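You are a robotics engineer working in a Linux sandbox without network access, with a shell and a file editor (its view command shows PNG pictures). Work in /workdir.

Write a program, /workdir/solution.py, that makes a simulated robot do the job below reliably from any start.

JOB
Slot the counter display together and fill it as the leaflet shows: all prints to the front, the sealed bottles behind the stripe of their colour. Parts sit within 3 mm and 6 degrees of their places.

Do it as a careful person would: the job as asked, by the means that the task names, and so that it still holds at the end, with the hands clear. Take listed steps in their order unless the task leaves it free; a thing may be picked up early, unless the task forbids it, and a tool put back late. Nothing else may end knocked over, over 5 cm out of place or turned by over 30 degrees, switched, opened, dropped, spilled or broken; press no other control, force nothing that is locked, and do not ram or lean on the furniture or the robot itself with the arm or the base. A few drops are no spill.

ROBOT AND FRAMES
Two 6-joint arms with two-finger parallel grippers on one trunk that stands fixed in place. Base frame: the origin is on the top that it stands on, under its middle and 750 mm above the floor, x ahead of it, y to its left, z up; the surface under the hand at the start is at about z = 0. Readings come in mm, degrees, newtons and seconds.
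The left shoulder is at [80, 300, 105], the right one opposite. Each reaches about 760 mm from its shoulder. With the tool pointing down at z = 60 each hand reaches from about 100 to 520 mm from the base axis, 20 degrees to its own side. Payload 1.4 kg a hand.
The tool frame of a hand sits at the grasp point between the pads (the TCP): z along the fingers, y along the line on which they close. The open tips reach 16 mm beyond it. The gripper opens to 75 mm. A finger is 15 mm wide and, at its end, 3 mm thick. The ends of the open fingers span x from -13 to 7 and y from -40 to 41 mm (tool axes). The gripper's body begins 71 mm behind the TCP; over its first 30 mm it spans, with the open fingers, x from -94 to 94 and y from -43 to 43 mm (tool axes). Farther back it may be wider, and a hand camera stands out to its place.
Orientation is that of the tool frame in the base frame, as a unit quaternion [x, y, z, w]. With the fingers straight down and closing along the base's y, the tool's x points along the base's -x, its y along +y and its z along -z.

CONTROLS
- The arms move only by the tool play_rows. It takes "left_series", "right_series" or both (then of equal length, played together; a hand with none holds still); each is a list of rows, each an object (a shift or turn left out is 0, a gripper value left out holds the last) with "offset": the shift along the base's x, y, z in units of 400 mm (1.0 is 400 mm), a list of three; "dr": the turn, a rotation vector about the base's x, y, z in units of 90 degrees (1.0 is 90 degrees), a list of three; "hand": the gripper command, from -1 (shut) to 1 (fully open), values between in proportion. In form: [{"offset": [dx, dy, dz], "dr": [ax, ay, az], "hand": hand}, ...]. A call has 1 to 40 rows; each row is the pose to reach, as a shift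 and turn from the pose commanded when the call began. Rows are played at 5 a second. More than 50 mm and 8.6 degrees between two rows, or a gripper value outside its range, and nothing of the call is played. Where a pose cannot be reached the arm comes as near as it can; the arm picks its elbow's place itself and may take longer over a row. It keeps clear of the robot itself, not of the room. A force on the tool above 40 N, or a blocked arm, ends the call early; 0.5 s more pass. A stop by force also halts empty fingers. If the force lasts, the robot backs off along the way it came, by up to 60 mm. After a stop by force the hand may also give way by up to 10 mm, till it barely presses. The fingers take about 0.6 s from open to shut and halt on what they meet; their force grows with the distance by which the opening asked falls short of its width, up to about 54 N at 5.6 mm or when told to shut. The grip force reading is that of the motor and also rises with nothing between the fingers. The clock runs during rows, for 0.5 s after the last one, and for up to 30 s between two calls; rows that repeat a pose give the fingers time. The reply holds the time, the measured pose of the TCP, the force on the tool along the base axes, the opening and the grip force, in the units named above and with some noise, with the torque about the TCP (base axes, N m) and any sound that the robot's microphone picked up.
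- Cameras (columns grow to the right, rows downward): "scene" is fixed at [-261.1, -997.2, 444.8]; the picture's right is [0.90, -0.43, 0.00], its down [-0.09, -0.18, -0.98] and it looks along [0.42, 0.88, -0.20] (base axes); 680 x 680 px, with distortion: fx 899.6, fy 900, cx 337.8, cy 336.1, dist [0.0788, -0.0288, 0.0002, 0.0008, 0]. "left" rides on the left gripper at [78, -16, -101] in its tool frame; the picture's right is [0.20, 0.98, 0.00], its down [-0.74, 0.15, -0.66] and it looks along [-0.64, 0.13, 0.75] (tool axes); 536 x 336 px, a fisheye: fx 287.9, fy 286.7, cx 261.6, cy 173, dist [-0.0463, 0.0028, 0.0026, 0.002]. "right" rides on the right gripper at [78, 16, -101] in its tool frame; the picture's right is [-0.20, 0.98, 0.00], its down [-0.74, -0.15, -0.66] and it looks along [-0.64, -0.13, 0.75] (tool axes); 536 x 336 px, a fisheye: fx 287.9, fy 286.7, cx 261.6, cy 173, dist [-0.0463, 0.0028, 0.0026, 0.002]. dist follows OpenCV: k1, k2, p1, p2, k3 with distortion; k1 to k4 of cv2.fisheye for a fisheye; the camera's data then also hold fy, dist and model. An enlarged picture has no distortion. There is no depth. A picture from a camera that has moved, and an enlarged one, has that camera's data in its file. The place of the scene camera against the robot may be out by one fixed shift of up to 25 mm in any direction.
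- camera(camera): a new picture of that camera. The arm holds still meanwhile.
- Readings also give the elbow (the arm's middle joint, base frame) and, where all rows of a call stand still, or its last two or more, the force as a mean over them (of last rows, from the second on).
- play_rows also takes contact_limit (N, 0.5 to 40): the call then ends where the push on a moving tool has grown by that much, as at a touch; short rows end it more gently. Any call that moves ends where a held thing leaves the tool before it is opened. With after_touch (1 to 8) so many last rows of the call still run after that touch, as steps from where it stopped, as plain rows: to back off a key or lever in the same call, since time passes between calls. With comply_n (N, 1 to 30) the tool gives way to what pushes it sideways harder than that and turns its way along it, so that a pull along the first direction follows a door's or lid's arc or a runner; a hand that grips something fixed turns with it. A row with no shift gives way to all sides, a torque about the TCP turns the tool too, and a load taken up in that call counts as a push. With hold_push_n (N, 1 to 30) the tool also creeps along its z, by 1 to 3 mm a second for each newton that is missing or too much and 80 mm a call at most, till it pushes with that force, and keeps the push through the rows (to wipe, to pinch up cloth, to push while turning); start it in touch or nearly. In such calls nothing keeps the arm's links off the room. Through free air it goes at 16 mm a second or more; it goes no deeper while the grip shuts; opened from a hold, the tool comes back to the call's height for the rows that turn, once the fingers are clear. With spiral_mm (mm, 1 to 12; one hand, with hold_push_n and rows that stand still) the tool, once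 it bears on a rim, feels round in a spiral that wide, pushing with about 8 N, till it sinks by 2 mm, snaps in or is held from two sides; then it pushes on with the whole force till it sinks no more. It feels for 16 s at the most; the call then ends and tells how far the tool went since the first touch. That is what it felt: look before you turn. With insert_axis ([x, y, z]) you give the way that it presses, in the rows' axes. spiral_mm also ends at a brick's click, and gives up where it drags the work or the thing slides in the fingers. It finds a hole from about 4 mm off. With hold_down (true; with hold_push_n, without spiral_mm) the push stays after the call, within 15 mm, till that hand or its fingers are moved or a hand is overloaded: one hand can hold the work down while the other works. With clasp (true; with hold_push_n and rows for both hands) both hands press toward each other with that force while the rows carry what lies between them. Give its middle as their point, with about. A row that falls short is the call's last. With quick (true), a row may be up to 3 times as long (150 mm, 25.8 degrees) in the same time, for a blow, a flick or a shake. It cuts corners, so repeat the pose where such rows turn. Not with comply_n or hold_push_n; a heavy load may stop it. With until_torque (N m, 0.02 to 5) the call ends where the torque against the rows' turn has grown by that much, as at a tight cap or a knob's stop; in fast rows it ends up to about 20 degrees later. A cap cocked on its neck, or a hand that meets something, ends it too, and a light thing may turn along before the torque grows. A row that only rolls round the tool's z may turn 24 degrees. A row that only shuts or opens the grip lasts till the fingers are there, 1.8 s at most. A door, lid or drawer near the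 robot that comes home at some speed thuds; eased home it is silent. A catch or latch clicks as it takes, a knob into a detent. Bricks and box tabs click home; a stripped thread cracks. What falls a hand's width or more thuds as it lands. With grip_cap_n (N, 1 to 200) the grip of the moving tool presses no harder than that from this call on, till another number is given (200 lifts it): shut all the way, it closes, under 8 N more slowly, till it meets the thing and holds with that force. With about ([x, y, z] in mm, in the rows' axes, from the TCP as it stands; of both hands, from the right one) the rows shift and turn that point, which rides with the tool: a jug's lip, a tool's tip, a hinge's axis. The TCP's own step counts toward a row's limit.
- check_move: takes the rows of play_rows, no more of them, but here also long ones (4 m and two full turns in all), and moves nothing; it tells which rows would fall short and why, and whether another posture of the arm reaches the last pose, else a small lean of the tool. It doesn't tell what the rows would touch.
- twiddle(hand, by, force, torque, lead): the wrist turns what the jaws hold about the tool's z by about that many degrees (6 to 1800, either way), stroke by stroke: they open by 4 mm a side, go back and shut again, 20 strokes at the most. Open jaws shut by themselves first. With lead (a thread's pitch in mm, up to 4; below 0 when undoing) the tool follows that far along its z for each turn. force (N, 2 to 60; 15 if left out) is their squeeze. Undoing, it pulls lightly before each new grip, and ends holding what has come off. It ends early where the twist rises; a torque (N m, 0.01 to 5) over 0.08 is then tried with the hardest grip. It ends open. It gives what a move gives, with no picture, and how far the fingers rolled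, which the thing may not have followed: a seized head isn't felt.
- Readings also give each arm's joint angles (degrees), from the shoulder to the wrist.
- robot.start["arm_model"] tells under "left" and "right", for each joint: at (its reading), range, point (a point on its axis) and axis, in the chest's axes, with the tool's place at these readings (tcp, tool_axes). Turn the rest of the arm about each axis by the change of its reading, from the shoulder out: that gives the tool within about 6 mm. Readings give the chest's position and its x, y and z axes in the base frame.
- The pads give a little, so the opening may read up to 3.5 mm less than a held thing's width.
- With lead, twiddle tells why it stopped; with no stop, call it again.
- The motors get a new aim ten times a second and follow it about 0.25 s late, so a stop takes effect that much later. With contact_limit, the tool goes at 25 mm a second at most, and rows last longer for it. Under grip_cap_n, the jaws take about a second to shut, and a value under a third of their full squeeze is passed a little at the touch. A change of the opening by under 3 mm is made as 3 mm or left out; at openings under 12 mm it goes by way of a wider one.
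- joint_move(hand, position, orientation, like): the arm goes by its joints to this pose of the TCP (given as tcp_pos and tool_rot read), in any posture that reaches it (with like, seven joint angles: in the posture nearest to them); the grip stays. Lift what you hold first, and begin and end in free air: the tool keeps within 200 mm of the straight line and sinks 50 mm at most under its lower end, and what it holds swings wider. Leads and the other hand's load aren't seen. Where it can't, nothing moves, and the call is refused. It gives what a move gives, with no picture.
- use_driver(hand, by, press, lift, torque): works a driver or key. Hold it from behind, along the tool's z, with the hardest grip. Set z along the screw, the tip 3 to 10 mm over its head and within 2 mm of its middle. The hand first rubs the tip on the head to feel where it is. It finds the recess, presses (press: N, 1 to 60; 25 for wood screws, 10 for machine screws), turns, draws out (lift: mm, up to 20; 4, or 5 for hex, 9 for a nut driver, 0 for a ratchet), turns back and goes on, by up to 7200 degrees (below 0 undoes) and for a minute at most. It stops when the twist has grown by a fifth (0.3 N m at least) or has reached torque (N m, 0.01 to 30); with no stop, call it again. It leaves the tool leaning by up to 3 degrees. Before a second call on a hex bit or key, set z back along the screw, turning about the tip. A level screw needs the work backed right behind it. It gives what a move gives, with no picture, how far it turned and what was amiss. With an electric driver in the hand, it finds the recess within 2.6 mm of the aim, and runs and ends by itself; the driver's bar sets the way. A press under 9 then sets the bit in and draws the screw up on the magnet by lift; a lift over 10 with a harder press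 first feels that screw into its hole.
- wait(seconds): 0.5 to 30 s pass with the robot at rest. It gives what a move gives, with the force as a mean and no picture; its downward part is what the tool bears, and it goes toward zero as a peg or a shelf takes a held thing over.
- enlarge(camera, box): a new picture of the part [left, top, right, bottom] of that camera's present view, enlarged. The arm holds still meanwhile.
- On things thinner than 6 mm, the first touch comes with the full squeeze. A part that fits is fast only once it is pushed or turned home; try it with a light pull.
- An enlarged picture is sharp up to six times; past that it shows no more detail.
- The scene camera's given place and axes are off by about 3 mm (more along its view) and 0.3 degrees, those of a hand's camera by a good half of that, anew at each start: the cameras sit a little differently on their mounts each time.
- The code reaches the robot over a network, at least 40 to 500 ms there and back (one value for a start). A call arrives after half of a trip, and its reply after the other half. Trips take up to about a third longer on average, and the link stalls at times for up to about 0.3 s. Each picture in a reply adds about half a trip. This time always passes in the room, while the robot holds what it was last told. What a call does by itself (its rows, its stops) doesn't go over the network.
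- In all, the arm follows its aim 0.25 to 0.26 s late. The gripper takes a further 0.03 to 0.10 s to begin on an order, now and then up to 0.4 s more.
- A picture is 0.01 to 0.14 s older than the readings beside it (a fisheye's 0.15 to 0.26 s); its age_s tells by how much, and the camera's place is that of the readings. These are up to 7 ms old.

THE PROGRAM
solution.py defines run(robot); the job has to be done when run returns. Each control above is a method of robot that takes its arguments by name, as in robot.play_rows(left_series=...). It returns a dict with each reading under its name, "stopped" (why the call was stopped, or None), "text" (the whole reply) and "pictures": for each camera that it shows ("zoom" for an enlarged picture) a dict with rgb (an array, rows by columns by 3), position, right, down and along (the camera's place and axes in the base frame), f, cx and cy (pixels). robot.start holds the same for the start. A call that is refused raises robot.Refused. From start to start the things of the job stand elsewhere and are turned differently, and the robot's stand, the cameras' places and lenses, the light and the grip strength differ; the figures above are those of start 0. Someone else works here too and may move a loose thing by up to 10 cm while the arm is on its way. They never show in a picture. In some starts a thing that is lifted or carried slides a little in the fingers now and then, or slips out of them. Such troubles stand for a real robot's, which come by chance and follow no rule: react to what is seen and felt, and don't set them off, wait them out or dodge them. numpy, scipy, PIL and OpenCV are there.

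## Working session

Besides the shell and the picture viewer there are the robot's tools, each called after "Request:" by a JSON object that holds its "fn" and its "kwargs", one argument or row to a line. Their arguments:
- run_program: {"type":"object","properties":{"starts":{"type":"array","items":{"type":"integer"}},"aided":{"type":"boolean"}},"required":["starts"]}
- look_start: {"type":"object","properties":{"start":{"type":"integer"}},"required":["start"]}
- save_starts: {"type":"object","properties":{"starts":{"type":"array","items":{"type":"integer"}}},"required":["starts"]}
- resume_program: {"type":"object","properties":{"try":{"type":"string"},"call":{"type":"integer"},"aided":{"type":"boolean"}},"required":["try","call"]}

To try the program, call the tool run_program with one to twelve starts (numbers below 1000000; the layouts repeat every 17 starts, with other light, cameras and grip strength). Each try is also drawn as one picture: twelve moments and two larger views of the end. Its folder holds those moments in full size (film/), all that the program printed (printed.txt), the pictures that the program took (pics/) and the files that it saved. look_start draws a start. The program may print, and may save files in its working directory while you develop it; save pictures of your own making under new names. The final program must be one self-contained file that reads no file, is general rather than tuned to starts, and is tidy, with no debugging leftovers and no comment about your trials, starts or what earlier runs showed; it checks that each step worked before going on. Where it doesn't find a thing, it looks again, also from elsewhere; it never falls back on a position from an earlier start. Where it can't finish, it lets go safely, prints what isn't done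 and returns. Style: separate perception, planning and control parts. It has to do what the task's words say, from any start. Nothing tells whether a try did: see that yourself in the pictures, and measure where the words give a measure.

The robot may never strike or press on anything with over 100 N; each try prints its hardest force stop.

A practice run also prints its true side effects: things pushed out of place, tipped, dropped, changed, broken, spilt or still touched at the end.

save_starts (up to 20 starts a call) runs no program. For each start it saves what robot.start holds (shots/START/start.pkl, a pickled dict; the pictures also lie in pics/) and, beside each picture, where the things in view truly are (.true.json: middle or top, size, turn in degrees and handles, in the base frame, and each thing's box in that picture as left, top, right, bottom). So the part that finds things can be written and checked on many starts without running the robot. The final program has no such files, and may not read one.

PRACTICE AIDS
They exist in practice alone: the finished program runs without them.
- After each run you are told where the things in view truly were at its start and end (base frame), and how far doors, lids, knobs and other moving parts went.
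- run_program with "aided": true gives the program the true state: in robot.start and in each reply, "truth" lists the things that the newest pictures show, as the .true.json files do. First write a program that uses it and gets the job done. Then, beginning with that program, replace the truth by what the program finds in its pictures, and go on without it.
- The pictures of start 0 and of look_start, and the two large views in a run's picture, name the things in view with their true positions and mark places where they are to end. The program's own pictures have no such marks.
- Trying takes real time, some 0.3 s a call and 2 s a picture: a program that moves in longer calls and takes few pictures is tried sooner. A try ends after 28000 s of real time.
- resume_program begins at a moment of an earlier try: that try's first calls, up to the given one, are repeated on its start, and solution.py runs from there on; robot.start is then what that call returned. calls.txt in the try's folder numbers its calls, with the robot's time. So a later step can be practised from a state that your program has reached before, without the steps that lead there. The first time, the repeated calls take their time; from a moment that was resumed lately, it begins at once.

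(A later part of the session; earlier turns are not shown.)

Request:
{"fn": "run_program", "kwargs": {
  "starts": [110,111,112,113,114,115,116,117,118,119,120,121]
}}

```text
start 110: the program ran to its end; ended at 937 s after 543 calls; force stops 0; side effects: none; picture: runs/035_start110/film.png
truly, at the start (base frame, mm): price ticket middle [234.0, 40.0, 24.0], turned -90.0 degrees; short divider middle [266.0, 40.0, 33.0], turned -90.0 degrees; short divider middle [300.0, 40.0, 33.0], turned -90.0 degrees; long divider middle [335.0, 40.0, 33.0], turned -90.0 degrees; striped front board middle [369.0, 40.0, 34.0], turned -90.0 degrees; sloped side board middle [403.0, 40.0, 51.0], turned -90.0 degrees; sloped side board middle [437.0, 40.0, 51.0], turned -90.0 degrees; tall sign board middle [474.0, 40.0, 101.0], turned -90.0 degrees; sealed lemon spray middle [372.0, 463.0, 64.0], turned 0.0 degrees; sealed mint spray middle [240.0, 462.0, 64.0], turned 50.0 degrees; sealed rose spray middle [306.0, 397.0, 64.0], turned 100.0 degrees; sealed lemon spray middle [240.0, 396.0, 64.0], turned 150.0 degrees; sealed mint spray middle [461.0, 337.0, 60.0], turned 129.0 degrees; sealed rose spray middle [306.0, 463.0, 64.0], turned -110.0 degrees; dust cap middle [395.0, -248.0, 112.0], turned 40.0 degrees; black spray button middle [395.0, -248.0, 113.0], slid to -0.0 (shut 0.0, open 6.0)
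truly, at the end (base frame, mm): price ticket middle [223.0, 240.0, 28.0], turned -90.0 degrees; short divider middle [293.0, 217.0, 37.0], turned 0.0 degrees; short divider middle [293.0, 263.0, 37.0], turned 0.0 degrees; long divider middle [293.0, 240.0, 37.0], turned -90.0 degrees; striped front board middle [248.0, 240.0, 38.0], turned -90.0 degrees; sloped side board middle [293.0, 309.0, 55.0], turned 0.0 degrees; sloped side board middle [293.0, 172.0, 55.0], turned 0.0 degrees; tall sign board middle [339.0, 240.0, 105.0], turned -90.0 degrees; sealed lemon spray middle [270.0, 286.0, 80.0], turned -1.0 degrees; sealed mint spray middle [315.0, 241.0, 80.0], turned 0.0 degrees; sealed rose spray middle [271.0, 195.0, 80.0], turned 0.0 degrees; sealed lemon spray middle [315.0, 284.0, 80.0], turned 179.0 degrees; sealed mint spray middle [272.0, 241.0, 80.0], turned 179.0 degrees; sealed rose spray middle [316.0, 196.0, 80.0], turned -180.0 degrees; dust cap middle [395.0, -248.0, 112.0], turned 40.0 degrees; black spray button middle [395.0, -248.0, 113.0], slid to -0.0 (shut 0.0, open 6.0)
truly, parts that move: black spray button slides from 0 (shut) to 6 (open) mm: -0 at the start, -0 to -0 on the way, -0 at the end; white spray button slides from 0 (shut) to 6 (open) mm: -0 at the start, -0 to -0 on the way, -0 at the end
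The display is put together and filled.

start 111: the program ran to its end; ended at 1000 s after 566 calls; force stops 0; side effects: none; picture: runs/035_start111/film.png
truly, at the start (base frame, mm): price ticket middle [231.0, 38.0, 24.0], turned -90.0 degrees; short divider middle [263.0, 38.0, 33.0], turned -90.0 degrees; short divider middle [297.0, 38.0, 33.0], turned -90.0 degrees; long divider middle [332.0, 38.0, 33.0], turned -90.0 degrees; striped front board middle [366.0, 39.0, 34.0], turned -90.0 degrees; sloped side board middle [400.0, 39.0, 51.0], turned -90.0 degrees; sloped side board middle [434.0, 39.0, 51.0], turned -90.0 degrees; tall sign board middle [471.0, 39.0, 101.0], turned -90.0 degrees; sealed lemon spray middle [398.0, 468.0, 64.0], turned 0.0 degrees; sealed mint spray middle [266.0, 468.0, 64.0], turned 50.0 degrees; sealed rose spray middle [332.0, 402.0, 64.0], turned 100.0 degrees; sealed lemon spray middle [266.0, 402.0, 64.0], turned 150.0 degrees; sealed mint spray middle [457.0, 447.0, 60.0], turned 84.0 degrees; sealed rose spray middle [332.0, 468.0, 64.0], turned -110.0 degrees; dust cap middle [395.0, -248.0, 112.0], turned 40.0 degrees; black spray button middle [395.0, -248.0, 113.0], slid to -0.0 (shut 0.0, open 6.0)
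truly, at the end (base frame, mm): price ticket middle [223.0, 240.0, 28.0], turned -90.0 degrees; short divider middle [293.0, 218.0, 37.0], turned 0.0 degrees; short divider middle [293.0, 263.0, 37.0], turned 0.0 degrees; long divider middle [293.0, 241.0, 37.0], turned -90.0 degrees; striped front board middle [248.0, 240.0, 38.0], turned -90.0 degrees; sloped side board middle [294.0, 308.0, 55.0], turned 0.0 degrees; sloped side board middle [293.0, 172.0, 55.0], turned 0.0 degrees; tall sign board middle [339.0, 240.0, 105.0], turned -90.0 degrees; sealed lemon spray middle [271.0, 285.0, 80.0], turned -1.0 degrees; sealed mint spray middle [315.0, 240.0, 80.0], turned 0.0 degrees; sealed rose spray middle [316.0, 197.0, 80.0], turned 179.0 degrees; sealed lemon spray middle [317.0, 285.0, 80.0], turned 179.0 degrees; sealed mint spray middle [272.0, 240.0, 80.0], turned 0.0 degrees; sealed rose spray middle [271.0, 195.0, 80.0], turned 180.0 degrees; dust cap middle [395.0, -248.0, 112.0], turned 40.0 degrees; dust cap middle [472.0, -277.0, 112.0], turned -70.0 degrees
truly, parts that move: black spray button slides from 0 (shut) to 6 (open) mm: -0 at the start, -0 to -0 on the way, -0 at the end; white spray button slides from 0 (shut) to 6 (open) mm: -0 at the start, -0 to -0 on the way, -0 at the end
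The display is put together and filled.

start 112: the program ran to its end; ended at 1136 s after 517 calls; force stops 0; side effects: none; picture: runs/035_start112/film.png
truly, at the start (base frame, mm): price ticket middle [234.0, 40.0, 24.0], turned -90.0 degrees; short divider middle [266.0, 40.0, 33.0], turned -90.0 degrees; short divider middle [300.0, 40.0, 33.0], turned -90.0 degrees; long divider middle [335.0, 40.0, 33.0], turned -90.0 degrees; striped front board middle [369.0, 40.0, 34.0], turned -90.0 degrees; sloped side board middle [403.0, 40.0, 51.0], turned -90.0 degrees; sloped side board middle [437.0, 40.0, 51.0], turned -90.0 degrees; tall sign board middle [474.0, 40.0, 101.0], turned -90.0 degrees; sealed lemon spray middle [379.0, 480.0, 64.0], turned -6.0 degrees; sealed mint spray middle [247.0, 493.0, 64.0], turned 44.0 degrees; sealed rose spray middle [378.0, 406.0, 64.0], turned 156.0 degrees; sealed lemon spray middle [255.0, 421.0, 64.0], turned -140.0 degrees; sealed mint spray middle [461.0, 327.0, 60.0], turned -147.0 degrees; sealed rose spray middle [313.0, 487.0, 64.0], turned -116.0 degrees; dust cap middle [395.0, -248.0, 112.0], turned 40.0 degrees; black spray button middle [395.0, -248.0, 113.0], slid to -0.0 (shut 0.0, open 6.0)
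truly, at the end (base frame, mm): price ticket middle [223.0, 241.0, 28.0], turned -90.0 degrees; short divider middle [293.0, 217.0, 37.0], turned 0.0 degrees; short divider middle [293.0, 262.0, 37.0], turned 0.0 degrees; long divider middle [293.0, 240.0, 37.0], turned -90.0 degrees; striped front board middle [248.0, 240.0, 38.0], turned -90.0 degrees; sloped side board middle [293.0, 309.0, 55.0], turned 0.0 degrees; sloped side board middle [293.0, 172.0, 55.0], turned 0.0 degrees; tall sign board middle [339.0, 241.0, 105.0], turned -90.0 degrees; sealed lemon spray middle [271.0, 285.0, 80.0], turned -1.0 degrees; sealed mint spray middle [270.0, 239.0, 80.0], turned 0.0 degrees; sealed rose spray middle [316.0, 194.0, 80.0], turned -180.0 degrees; sealed lemon spray middle [314.0, 284.0, 80.0], turned 179.0 degrees; sealed mint spray middle [315.0, 239.0, 80.0], turned 180.0 degrees; sealed rose spray middle [271.0, 195.0, 80.0], turned -180.0 degrees; dust cap middle [395.0, -248.0, 112.0], turned 40.0 degrees; black spray button middle [395.0, -248.0, 113.0], slid to -0.0 (shut 0.0, open 6.0)
truly, parts that move: black spray button slides from 0 (shut) to 6 (open) mm: -0 at the start, -0 to -0 on the way, -0 at the end
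The display is put together and filled.

start 113: the program ran to its end; ended at 2055 s after 862 calls; force stops 0; side effects: none; picture: runs/035_start113/film.png
truly, at the start (base frame, mm): price ticket middle [234.0, 40.0, 24.0], turned -90.0 degrees; short divider middle [266.0, 40.0, 33.0], turned -90.0 degrees; short divider middle [300.0, 40.0, 33.0], turned -90.0 degrees; long divider middle [335.0, 40.0, 33.0], turned -90.0 degrees; striped front board middle [369.0, 40.0, 34.0], turned -90.0 degrees; sloped side board middle [403.0, 40.0, 51.0], turned -90.0 degrees; sloped side board middle [437.0, 40.0, 51.0], turned -90.0 degrees; tall sign board middle [474.0, 40.0, 101.0], turned -90.0 degrees; sealed lemon spray middle [416.0, 473.0, 64.0], turned -4.0 degrees; sealed mint spray middle [284.0, 481.0, 64.0], turned 46.0 degrees; sealed rose spray middle [345.0, 411.0, 64.0], turned 96.0 degrees; sealed lemon spray middle [280.0, 416.0, 64.0], turned 146.0 degrees; sealed mint spray middle [411.0, 407.0, 64.0], turned -164.0 degrees; sealed rose spray middle [350.0, 477.0, 64.0], turned -114.0 degrees; dust cap middle [395.0, -248.0, 112.0], turned 40.0 degrees; black spray button middle [395.0, -248.0, 113.0], slid to -0.0 (shut 0.0, open 6.0)
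truly, at the end (base frame, mm): price ticket middle [223.0, 240.0, 28.0], turned -90.0 degrees; short divider middle [292.0, 217.0, 37.0], turned -1.0 degrees; short divider middle [292.0, 262.0, 37.0], turned 0.0 degrees; long divider middle [293.0, 239.0, 37.0], turned -90.0 degrees; striped front board middle [247.0, 240.0, 38.0], turned -90.0 degrees; sloped side board middle [294.0, 307.0, 55.0], turned 0.0 degrees; sloped side board middle [292.0, 171.0, 55.0], turned 0.0 degrees; tall sign board middle [339.0, 240.0, 105.0], turned -90.0 degrees; sealed lemon spray middle [272.0, 285.0, 80.0], turned -1.0 degrees; sealed mint spray middle [271.0, 239.0, 80.0], turned -1.0 degrees; sealed rose spray middle [271.0, 195.0, 80.0], turned 0.0 degrees; sealed lemon spray middle [315.0, 285.0, 80.0], turned 178.0 degrees; sealed mint spray middle [315.0, 238.0, 80.0], turned 178.0 degrees; sealed rose spray middle [314.0, 194.0, 80.0], turned 179.0 degrees; dust cap middle [395.0, -248.0, 112.0], turned 40.0 degrees; black spray button middle [395.0, -248.0, 113.0], slid to -0.0 (shut 0.0, open 6.0)
truly, parts that move: black spray button slides from 0 (shut) to 6 (open) mm: -0 at the start, -0 to -0 on the way, -0 at the end
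The display is put together and filled.

start 114: the program ran to its end; ended at 916 s after 516 calls; force stops 0; side effects: none; picture: runs/035_start114/film.png
truly, at the start (base frame, mm): price ticket middle [234.0, 40.0, 24.0], turned -90.0 degrees; short divider middle [266.0, 40.0, 33.0], turned -90.0 degrees; short divider middle [300.0, 40.0, 33.0], turned -90.0 degrees; long divider middle [335.0, 40.0, 33.0], turned -90.0 degrees; striped front board middle [369.0, 40.0, 34.0], turned -90.0 degrees; sloped side board middle [403.0, 40.0, 51.0], turned -90.0 degrees; sloped side board middle [437.0, 40.0, 51.0], turned -90.0 degrees; tall sign board middle [474.0, 40.0, 101.0], turned -90.0 degrees; sealed lemon spray middle [415.0, 487.0, 64.0], turned 6.0 degrees; sealed mint spray middle [284.0, 474.0, 64.0], turned 56.0 degrees; sealed rose spray middle [356.0, 415.0, 64.0], turned 106.0 degrees; sealed lemon spray middle [290.0, 408.0, 64.0], turned 156.0 degrees; sealed mint spray middle [422.0, 421.0, 64.0], turned -154.0 degrees; sealed rose spray middle [349.0, 481.0, 64.0], turned -104.0 degrees; dust cap middle [395.0, -248.0, 112.0], turned 40.0 degrees; black spray button middle [395.0, -248.0, 113.0], slid to -0.0 (shut 0.0, open 6.0)
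truly, at the end (base frame, mm): price ticket middle [223.0, 240.0, 28.0], turned -90.0 degrees; short divider middle [293.0, 217.0, 37.0], turned 0.0 degrees; short divider middle [292.0, 262.0, 37.0], turned 0.0 degrees; long divider middle [293.0, 239.0, 37.0], turned -90.0 degrees; striped front board middle [247.0, 240.0, 38.0], turned -90.0 degrees; sloped side board middle [293.0, 308.0, 55.0], turned 0.0 degrees; sloped side board middle [293.0, 172.0, 55.0], turned 0.0 degrees; tall sign board middle [339.0, 240.0, 105.0], turned -90.0 degrees; sealed lemon spray middle [270.0, 285.0, 80.0], turned -1.0 degrees; sealed mint spray middle [271.0, 240.0, 80.0], turned 4.0 degrees; sealed rose spray middle [316.0, 195.0, 80.0], turned 0.0 degrees; sealed lemon spray middle [315.0, 285.0, 80.0], turned 179.0 degrees; sealed mint spray middle [314.0, 239.0, 80.0], turned 180.0 degrees; sealed rose spray middle [270.0, 195.0, 80.0], turned 180.0 degrees; dust cap middle [395.0, -248.0, 112.0], turned 40.0 degrees; black spray button middle [395.0, -248.0, 113.0], slid to -0.0 (shut 0.0, open 6.0)
truly, parts that move: black spray button slides from 0 (shut) to 6 (open) mm: -0 at the start, -0 to -0 on the way, -0 at the end
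The display is put together and filled.

start 115: the program ran to its end; ended at 748 s after 615 calls; force stops 0; side effects: none; picture: runs/035_start115/film.png
truly, at the start (base frame, mm): price ticket middle [234.0, 40.0, 24.0], turned -90.0 degrees; short divider middle [266.0, 40.0, 33.0], turned -90.0 degrees; short divider middle [300.0, 40.0, 33.0], turned -90.0 degrees; long divider middle [335.0, 40.0, 33.0], turned -90.0 degrees; striped front board middle [369.0, 40.0, 34.0], turned -90.0 degrees; sloped side board middle [403.0, 40.0, 51.0], turned -90.0 degrees; sloped side board middle [437.0, 40.0, 51.0], turned -90.0 degrees; tall sign board middle [474.0, 40.0, 101.0], turned -90.0 degrees; sealed lemon spray middle [388.0, 476.0, 64.0], turned -3.0 degrees; sealed mint spray middle [256.0, 483.0, 64.0], turned 47.0 degrees; sealed rose spray middle [318.0, 414.0, 64.0], turned 97.0 degrees; sealed lemon spray middle [252.0, 417.0, 64.0], turned 147.0 degrees; sealed mint spray middle [431.0, 331.0, 60.0], turned 128.0 degrees; sealed rose spray middle [322.0, 480.0, 64.0], turned -113.0 degrees; dust cap middle [395.0, -248.0, 112.0], turned 40.0 degrees; black spray button middle [395.0, -248.0, 113.0], slid to -0.0 (shut 0.0, open 6.0)
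truly, at the end (base frame, mm): price ticket middle [236.0, 40.0, 24.0], turned -90.0 degrees; short divider middle [270.0, 40.0, 33.0], turned -90.0 degrees; short divider middle [304.0, 40.0, 33.0], turned -90.0 degrees; long divider middle [337.0, 40.0, 33.0], turned -90.0 degrees; striped front board middle [371.0, 40.0, 34.0], turned -90.0 degrees; sloped side board middle [293.0, 308.0, 55.0], turned 0.0 degrees; sloped side board middle [440.0, 41.0, 51.0], turned -90.0 degrees; tall sign board middle [473.0, 40.0, 101.0], turned -90.0 degrees; sealed lemon spray middle [388.0, 476.0, 64.0], turned -3.0 degrees; sealed mint spray middle [256.0, 483.0, 64.0], turned 47.0 degrees; sealed rose spray middle [318.0, 414.0, 64.0], turned 97.0 degrees; sealed lemon spray middle [252.0, 417.0, 64.0], turned 147.0 degrees; sealed mint spray middle [431.0, 331.0, 60.0], turned 128.0 degrees; sealed rose spray middle [322.0, 480.0, 64.0], turned -113.0 degrees; dust cap middle [395.0, -248.0, 112.0], turned 40.0 degrees; dust cap middle [472.0, -277.0, 112.0], turned -70.0 degrees
truly, parts that move: black spray button slides from 0 (shut) to 6 (open) mm: -0 at the start, -0 to -0 on the way, -0 at the end
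Could not fit the right side board: it does not enter its slot.
Not done: fit the right side board; fit the long divider; fit the left short divider; fit the right short divider; fit the front board; put in bottle 1 of 6; put in bottle 2 of 6; put in bottle 3 of 6; put in bottle 4 of 6; put in bottle 5 of 6; put in bottle 6 of 6; fit the sign; fit the price ticket; stand the price ticket upright

start 116: the program ran to its end; ended at 951 s after 571 calls; force stops 0; side effects: none; picture: runs/035_start116/film.png
truly, at the start (base frame, mm): price ticket middle [234.0, 40.0, 24.0], turned -90.0 degrees; short divider middle [266.0, 40.0, 33.0], turned -90.0 degrees; short divider middle [300.0, 40.0, 33.0], turned -90.0 degrees; long divider middle [335.0, 40.0, 33.0], turned -90.0 degrees; striped front board middle [369.0, 40.0, 34.0], turned -90.0 degrees; sloped side board middle [403.0, 40.0, 51.0], turned -90.0 degrees; sloped side board middle [437.0, 40.0, 51.0], turned -90.0 degrees; tall sign board middle [474.0, 40.0, 101.0], turned -90.0 degrees; sealed lemon spray middle [431.0, 462.0, 64.0], turned -9.0 degrees; sealed mint spray middle [301.0, 484.0, 64.0], turned 41.0 degrees; sealed rose spray middle [355.0, 408.0, 64.0], turned 91.0 degrees; sealed lemon spray middle [290.0, 419.0, 64.0], turned 141.0 degrees; sealed mint spray middle [416.0, 339.0, 60.0], turned -77.0 degrees; sealed rose spray middle [366.0, 473.0, 64.0], turned -119.0 degrees; dust cap middle [395.0, -248.0, 112.0], turned 40.0 degrees; black spray button middle [395.0, -248.0, 113.0], slid to -0.0 (shut 0.0, open 6.0)
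truly, at the end (base frame, mm): price ticket middle [223.0, 241.0, 28.0], turned -90.0 degrees; short divider middle [293.0, 217.0, 37.0], turned 0.0 degrees; short divider middle [293.0, 262.0, 37.0], turned 0.0 degrees; long divider middle [293.0, 240.0, 37.0], turned -90.0 degrees; striped front board middle [247.0, 241.0, 38.0], turned -90.0 degrees; sloped side board middle [293.0, 308.0, 55.0], turned 0.0 degrees; sloped side board middle [293.0, 172.0, 55.0], turned 0.0 degrees; tall sign board middle [339.0, 240.0, 105.0], turned -90.0 degrees; sealed lemon spray middle [271.0, 286.0, 80.0], turned -1.0 degrees; sealed mint spray middle [272.0, 240.0, 80.0], turned -1.0 degrees; sealed rose spray middle [270.0, 194.0, 80.0], turned 0.0 degrees; sealed lemon spray middle [315.0, 287.0, 80.0], turned 179.0 degrees; sealed mint spray middle [315.0, 240.0, 80.0], turned -1.0 degrees; sealed rose spray middle [316.0, 195.0, 80.0], turned 179.0 degrees; dust cap middle [395.0, -248.0, 112.0], turned 40.0 degrees; black spray button middle [395.0, -248.0, 113.0], slid to -0.0 (shut 0.0, open 6.0)
truly, parts that move: black spray button slides from 0 (shut) to 6 (open) mm: -0 at the start, -0 to -0 on the way, -0 at the end; white spray button slides from 0 (shut) to 6 (open) mm: -0 at the start, -0 to -0 on the way, -0 at the end
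The display is put together and filled.

start 117: the program ran to its end; ended at 976 s after 499 calls; force stops 0; side effects: none; picture: runs/035_start117/film.png
truly, at the start (base frame, mm): price ticket middle [234.0, 40.0, 24.0], turned -90.0 degrees; short divider middle [266.0, 40.0, 33.0], turned -90.0 degrees; short divider middle [300.0, 40.0, 33.0], turned -90.0 degrees; long divider middle [335.0, 40.0, 33.0], turned -90.0 degrees; striped front board middle [369.0, 40.0, 34.0], turned -90.0 degrees; sloped side board middle [403.0, 40.0, 51.0], turned -90.0 degrees; sloped side board middle [437.0, 40.0, 51.0], turned -90.0 degrees; tall sign board middle [474.0, 40.0, 101.0], turned -90.0 degrees; sealed lemon spray middle [431.0, 494.0, 64.0], turned 4.0 degrees; sealed mint spray middle [300.0, 485.0, 64.0], turned 54.0 degrees; sealed rose spray middle [370.0, 424.0, 64.0], turned 104.0 degrees; sealed lemon spray middle [453.0, 335.0, 60.0], turned -35.0 degrees; sealed mint spray middle [436.0, 428.0, 64.0], turned -156.0 degrees; sealed rose spray middle [366.0, 489.0, 64.0], turned -106.0 degrees; dust cap middle [395.0, -248.0, 112.0], turned 40.0 degrees; black spray button middle [395.0, -248.0, 113.0], slid to -0.0 (shut 0.0, open 6.0)
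truly, at the end (base frame, mm): price ticket middle [223.0, 239.0, 28.0], turned -90.0 degrees; short divider middle [293.0, 217.0, 37.0], turned 0.0 degrees; short divider middle [293.0, 262.0, 37.0], turned 0.0 degrees; long divider middle [293.0, 240.0, 37.0], turned -90.0 degrees; striped front board middle [248.0, 240.0, 38.0], turned -90.0 degrees; sloped side board middle [293.0, 308.0, 55.0], turned 0.0 degrees; sloped side board middle [294.0, 172.0, 55.0], turned 0.0 degrees; tall sign board middle [339.0, 240.0, 105.0], turned -90.0 degrees; sealed lemon spray middle [271.0, 285.0, 80.0], turned -1.0 degrees; sealed mint spray middle [315.0, 239.0, 80.0], turned -1.0 degrees; sealed rose spray middle [316.0, 194.0, 80.0], turned 0.0 degrees; sealed lemon spray middle [314.0, 284.0, 80.0], turned -1.0 degrees; sealed mint spray middle [271.0, 240.0, 80.0], turned 179.0 degrees; sealed rose spray middle [271.0, 196.0, 80.0], turned -180.0 degrees; dust cap middle [395.0, -248.0, 112.0], turned 40.0 degrees; black spray button middle [395.0, -248.0, 113.0], slid to -0.0 (shut 0.0, open 6.0)
truly, parts that move: black spray button slides from 0 (shut) to 6 (open) mm: -0 at the start, -0 to -0 on the way, -0 at the end
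The display is put together and filled.

start 118: the program ran to its end; ended at 943 s after 525 calls; force stops 0; side effects: none; picture: runs/035_start118/film.png
truly, at the start (base frame, mm): price ticket middle [234.0, 40.0, 24.0], turned -90.0 degrees; short divider middle [266.0, 40.0, 33.0], turned -90.0 degrees; short divider middle [300.0, 40.0, 33.0], turned -90.0 degrees; long divider middle [335.0, 40.0, 33.0], turned -90.0 degrees; striped front board middle [369.0, 40.0, 34.0], turned -90.0 degrees; sloped side board middle [403.0, 40.0, 51.0], turned -90.0 degrees; sloped side board middle [437.0, 40.0, 51.0], turned -90.0 degrees; tall sign board middle [474.0, 40.0, 101.0], turned -90.0 degrees; sealed lemon spray middle [384.0, 482.0, 64.0], turned 0.0 degrees; sealed mint spray middle [252.0, 482.0, 64.0], turned 50.0 degrees; sealed rose spray middle [318.0, 416.0, 64.0], turned 100.0 degrees; sealed lemon spray middle [430.0, 334.0, 60.0], turned 18.0 degrees; sealed mint spray middle [463.0, 453.0, 60.0], turned 174.0 degrees; sealed rose spray middle [318.0, 482.0, 64.0], turned -110.0 degrees; dust cap middle [395.0, -248.0, 112.0], turned 40.0 degrees; black spray button middle [395.0, -248.0, 113.0], slid to -0.0 (shut 0.0, open 6.0)
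truly, at the end (base frame, mm): price ticket middle [223.0, 239.0, 28.0], turned -90.0 degrees; short divider middle [293.0, 217.0, 37.0], turned 0.0 degrees; short divider middle [293.0, 262.0, 37.0], turned 0.0 degrees; long divider middle [293.0, 240.0, 37.0], turned -90.0 degrees; striped front board middle [248.0, 240.0, 38.0], turned -90.0 degrees; sloped side board middle [293.0, 308.0, 55.0], turned 0.0 degrees; sloped side board middle [293.0, 172.0, 55.0], turned 0.0 degrees; tall sign board middle [338.0, 240.0, 105.0], turned -90.0 degrees; sealed lemon spray middle [271.0, 285.0, 80.0], turned -1.0 degrees; sealed mint spray middle [314.0, 238.0, 80.0], turned 0.0 degrees; sealed rose spray middle [271.0, 194.0, 80.0], turned -1.0 degrees; sealed lemon spray middle [314.0, 285.0, 80.0], turned -1.0 degrees; sealed mint spray middle [271.0, 240.0, 80.0], turned 179.0 degrees; sealed rose spray middle [316.0, 196.0, 80.0], turned -179.0 degrees; dust cap middle [395.0, -248.0, 112.0], turned 40.0 degrees; black spray button middle [395.0, -248.0, 113.0], slid to -0.0 (shut 0.0, open 6.0)
truly, parts that move: black spray button slides from 0 (shut) to 6 (open) mm: -0 at the start, -0 to -0 on the way, -0 at the end; white spray button slides from 0 (shut) to 6 (open) mm: -0 at the start, -0 to -0 on the way, -0 at the end
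The display is put together and filled.

start 119: the program ran to its end; ended at 1011 s after 556 calls; force stops 0; side effects: none; picture: runs/035_start119/film.png
truly, at the start (base frame, mm): price ticket middle [234.0, 40.0, 24.0], turned -90.0 degrees; short divider middle [266.0, 40.0, 33.0], turned -90.0 degrees; short divider middle [300.0, 40.0, 33.0], turned -90.0 degrees; long divider middle [335.0, 40.0, 33.0], turned -90.0 degrees; striped front board middle [369.0, 40.0, 34.0], turned -90.0 degrees; sloped side board middle [403.0, 40.0, 51.0], turned -90.0 degrees; sloped side board middle [437.0, 40.0, 51.0], turned -90.0 degrees; tall sign board middle [474.0, 40.0, 101.0], turned -90.0 degrees; sealed lemon spray middle [402.0, 499.0, 64.0], turned 8.0 degrees; sealed mint spray middle [271.0, 480.0, 64.0], turned 58.0 degrees; sealed rose spray middle [346.0, 425.0, 64.0], turned 108.0 degrees; sealed lemon spray middle [281.0, 415.0, 64.0], turned 158.0 degrees; sealed mint spray middle [411.0, 434.0, 64.0], turned -152.0 degrees; sealed rose spray middle [337.0, 490.0, 64.0], turned -102.0 degrees; dust cap middle [395.0, -248.0, 112.0], turned 40.0 degrees; black spray button middle [395.0, -248.0, 113.0], slid to -0.0 (shut 0.0, open 6.0)
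truly, at the end (base frame, mm): price ticket middle [223.0, 240.0, 28.0], turned -90.0 degrees; short divider middle [293.0, 217.0, 37.0], turned 0.0 degrees; short divider middle [293.0, 262.0, 37.0], turned 0.0 degrees; long divider middle [293.0, 240.0, 37.0], turned -90.0 degrees; striped front board middle [248.0, 240.0, 38.0], turned -90.0 degrees; sloped side board middle [294.0, 308.0, 55.0], turned 0.0 degrees; sloped side board middle [293.0, 172.0, 55.0], turned 0.0 degrees; tall sign board middle [338.0, 240.0, 105.0], turned -90.0 degrees; sealed lemon spray middle [272.0, 287.0, 80.0], turned -1.0 degrees; sealed mint spray middle [270.0, 240.0, 80.0], turned 0.0 degrees; sealed rose spray middle [316.0, 195.0, 80.0], turned 0.0 degrees; sealed lemon spray middle [314.0, 284.0, 80.0], turned 179.0 degrees; sealed mint spray middle [316.0, 240.0, 80.0], turned 179.0 degrees; sealed rose spray middle [272.0, 196.0, 80.0], turned -180.0 degrees; dust cap middle [395.0, -248.0, 112.0], turned 40.0 degrees; black spray button middle [395.0, -248.0, 113.0], slid to -0.0 (shut 0.0, open 6.0)
truly, parts that move: black spray button slides from 0 (shut) to 6 (open) mm: -0 at the start, -0 to -0 on the way, -0 at the end; white spray button slides from 0 (shut) to 6 (open) mm: -0 at the start, -0 to -0 on the way, -0 at the end
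The display is put together and filled.

start 120: the program ran to its end; ended at 984 s after 528 calls; force stops 0; side effects: none; picture: runs/035_start120/film.png
truly, at the start (base frame, mm): price ticket middle [234.0, 40.0, 24.0], turned -90.0 degrees; short divider middle [266.0, 40.0, 33.0], turned -90.0 degrees; short divider middle [300.0, 40.0, 33.0], turned -90.0 degrees; long divider middle [335.0, 40.0, 33.0], turned -90.0 degrees; striped front board middle [369.0, 40.0, 34.0], turned -90.0 degrees; sloped side board middle [403.0, 40.0, 51.0], turned -90.0 degrees; sloped side board middle [437.0, 40.0, 51.0], turned -90.0 degrees; tall sign board middle [474.0, 40.0, 101.0], turned -90.0 degrees; sealed lemon spray middle [413.0, 478.0, 64.0], turned -5.0 degrees; sealed mint spray middle [282.0, 489.0, 64.0], turned 45.0 degrees; sealed rose spray middle [396.0, 405.0, 64.0], turned 89.0 degrees; sealed lemon spray middle [322.0, 411.0, 64.0], turned -25.0 degrees; sealed mint spray middle [411.0, 326.0, 60.0], turned 114.0 degrees; sealed rose spray middle [348.0, 483.0, 64.0], turned -115.0 degrees; dust cap middle [395.0, -248.0, 112.0], turned 40.0 degrees; black spray button middle [395.0, -248.0, 113.0], slid to -0.0 (shut 0.0, open 6.0)
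truly, at the end (base frame, mm): price ticket middle [223.0, 239.0, 28.0], turned -90.0 degrees; short divider middle [293.0, 217.0, 37.0], turned 0.0 degrees; short divider middle [293.0, 263.0, 37.0], turned 0.0 degrees; long divider middle [293.0, 240.0, 37.0], turned -90.0 degrees; striped front board middle [248.0, 240.0, 38.0], turned -90.0 degrees; sloped side board middle [294.0, 309.0, 55.0], turned 0.0 degrees; sloped side board middle [294.0, 172.0, 55.0], turned 0.0 degrees; tall sign board middle [339.0, 241.0, 105.0], turned -90.0 degrees; sealed lemon spray middle [272.0, 285.0, 80.0], turned -1.0 degrees; sealed mint spray middle [314.0, 239.0, 80.0], turned 0.0 degrees; sealed rose spray middle [271.0, 195.0, 80.0], turned 0.0 degrees; sealed lemon spray middle [316.0, 285.0, 80.0], turned -1.0 degrees; sealed mint spray middle [272.0, 240.0, 80.0], turned 180.0 degrees; sealed rose spray middle [316.0, 194.0, 80.0], turned -180.0 degrees; dust cap middle [395.0, -248.0, 112.0], turned 40.0 degrees; black spray button middle [395.0, -248.0, 113.0], slid to -0.0 (shut 0.0, open 6.0)
truly, parts that move: black spray button slides from 0 (shut) to 6 (open) mm: -0 at the start, -0 to -0 on the way, -0 at the end
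The display is put together and filled.

start 121: the program ran to its end; ended at 975 s after 493 calls; force stops 0; side effects: none; picture: runs/035_start121/film.png
truly, at the start (base frame, mm): price ticket middle [234.0, 90.0, 24.0], turned -90.0 degrees; short divider middle [266.0, 90.0, 33.0], turned -90.0 degrees; short divider middle [300.0, 90.0, 33.0], turned -90.0 degrees; long divider middle [335.0, 90.0, 33.0], turned -90.0 degrees; striped front board middle [369.0, 90.0, 34.0], turned -90.0 degrees; sloped side board middle [403.0, 90.0, 51.0], turned -90.0 degrees; sloped side board middle [437.0, 90.0, 51.0], turned -90.0 degrees; tall sign board middle [474.0, 90.0, 101.0], turned -90.0 degrees; sealed lemon spray middle [355.0, 531.0, 64.0], turned 8.0 degrees; sealed mint spray middle [225.0, 512.0, 64.0], turned 58.0 degrees; sealed rose spray middle [300.0, 457.0, 64.0], turned 108.0 degrees; sealed lemon spray middle [234.0, 447.0, 64.0], turned 158.0 degrees; sealed mint spray middle [459.0, 425.0, 60.0], turned 144.0 degrees; sealed rose spray middle [290.0, 522.0, 64.0], turned -102.0 degrees; dust cap middle [395.0, -198.0, 112.0], turned 40.0 degrees; black spray button middle [395.0, -198.0, 113.0], slid to -0.0 (shut 0.0, open 6.0)
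truly, at the end (base frame, mm): price ticket middle [223.0, 289.0, 28.0], turned -90.0 degrees; short divider middle [292.0, 267.0, 37.0], turned 0.0 degrees; short divider middle [292.0, 312.0, 37.0], turned 0.0 degrees; long divider middle [292.0, 290.0, 37.0], turned -90.0 degrees; striped front board middle [247.0, 290.0, 38.0], turned -90.0 degrees; sloped side board middle [293.0, 358.0, 55.0], turned 0.0 degrees; sloped side board middle [293.0, 222.0, 55.0], turned 0.0 degrees; tall sign board middle [339.0, 290.0, 105.0], turned -90.0 degrees; sealed lemon spray middle [313.0, 334.0, 80.0], turned -1.0 degrees; sealed mint spray middle [314.0, 289.0, 80.0], turned -1.0 degrees; sealed rose spray middle [270.0, 245.0, 80.0], turned 1.0 degrees; sealed lemon spray middle [269.0, 335.0, 80.0], turned 180.0 degrees; sealed mint spray middle [269.0, 291.0, 80.0], turned 180.0 degrees; sealed rose spray middle [313.0, 245.0, 80.0], turned -179.0 degrees; dust cap middle [395.0, -198.0, 112.0], turned 40.0 degrees; sprayer middle [395.0, -198.0, 56.0], turned 40.0 degrees
truly, parts that move: black spray button slides from 0 (shut) to 6 (open) mm: -0 at the start, -0 to -0 on the way, -0 at the end
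The display is put together and filled.
```

View /workdir/runs/035_start115/film.png

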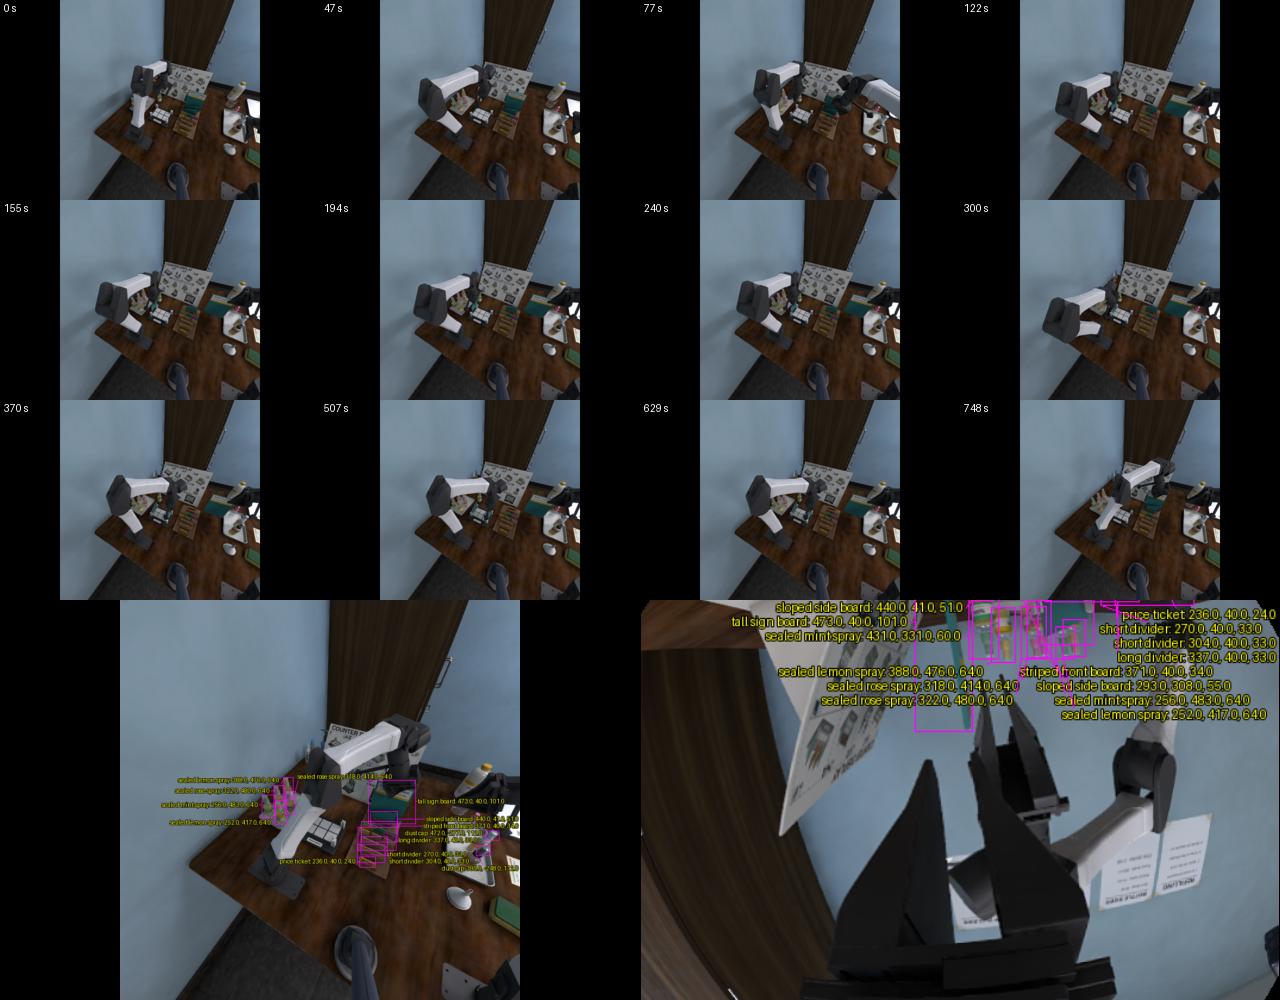

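View /workdir/runs/035_start113/film.png

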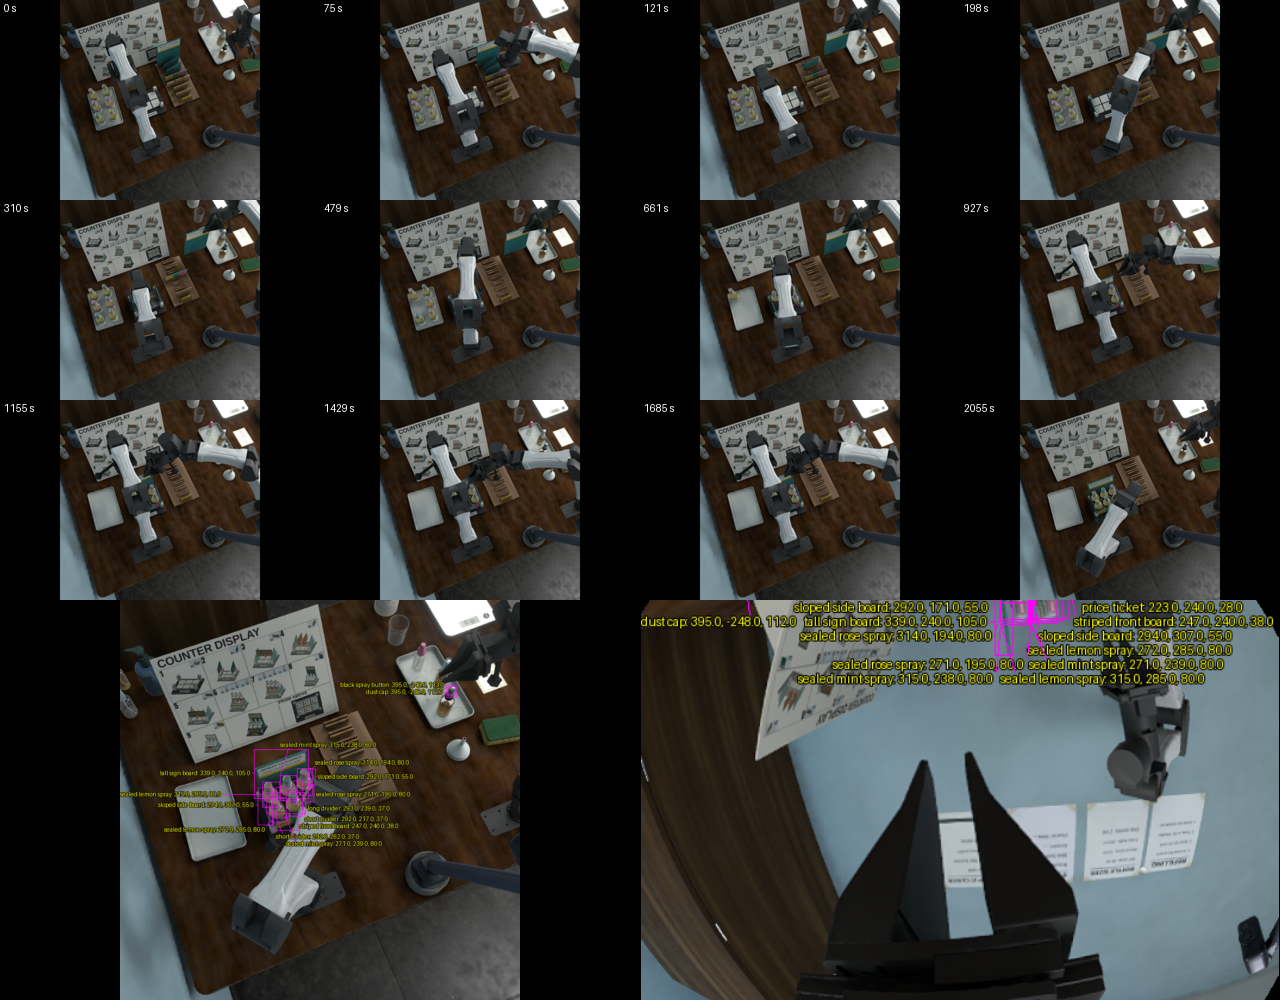

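```bash
cd /workdir; ls runs/035_start115 runs/035_start115/pics | head -30; ls runs/035_start115/pics | wc -l; sed -n 60,130p runs/035_start115/calls.txt | cut -c1-200
```

```text
runs/035_start115:
calls.txt
film
film.png
pics
printed.txt
solution.py

runs/035_start115/pics:
000_left.json
000_left.png
000_right.json
000_right.png
000_scene.json
000_scene.png
004_left.json
004_left.png
008_left.json
008_left.png
011_left.json
011_left.png
014_left.json
014_left.png
017_left.json
017_left.png
018_left.json
018_left.png
022_right.json
022_right.png
025_right.json
378
60 132.2 s play_rows
61 132.3 s enlarge
62 134.0 s play_rows
63 135.0 s play_rows
64 135.1 s enlarge
65 138.3 s play_rows
66 138.4 s enlarge
67 140.1 s play_rows
68 141.1 s play_rows
69 141.2 s enlarge
70 143.0 s play_rows
71 144.0 s play_rows
72 145.1 s play_rows
73 145.2 s enlarge
74 147.0 s play_rows
75 148.0 s play_rows
76 148.1 s enlarge
77 149.9 s play_rows
78 151.0 s play_rows
79 152.1 s play_rows
80 152.1 s enlarge
81 153.9 s play_rows
82 154.9 s play_rows
83 155.0 s enlarge
84 158.1 s play_rows
85 158.2 s enlarge
86 160.0 s play_rows
87 161.0 s play_rows
88 161.1 s enlarge
89 162.7 s play_rows
90 163.7 s play_rows
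91 163.8 s enlarge
92 165.6 s play_rows
93 166.6 s play_rows
94 166.7 s enlarge
95 168.3 s play_rows
96 169.3 s play_rows
97 169.4 s enlarge
98 171.1 s play_rows
99 172.1 s play_rows
100 173.1 s play_rows
101 173.2 s enlarge
102 176.2 s play_rows
103 176.3 s enlarge
104 178.0 s play_rows
105 179.2 s play_rows
106 179.3 s enlarge
107 181.1 s play_rows
108 182.1 s play_rows
109 182.2 s enlarge
110 183.9 s play_rows
111 184.9 s play_rows
112 185.0 s enlarge
113 186.8 s play_rows
114 187.8 s play_rows
115 187.9 s enlarge
116 189.5 s play_rows
117 190.5 s play_rows
118 190.6 s enlarge
119 193.6 s play_rows
120 193.7 s enlarge
121 195.5 s play_rows
122 196.6 s play_rows
123 197.6 s play_rows
124 197.6 s enlarge
125 199.3 s play_rows
126 200.3 s play_rows
127 200.4 s enlarge
128 202.4 s play_rows
129 203.4 s play_rows
130 204.4 s play_rows
```

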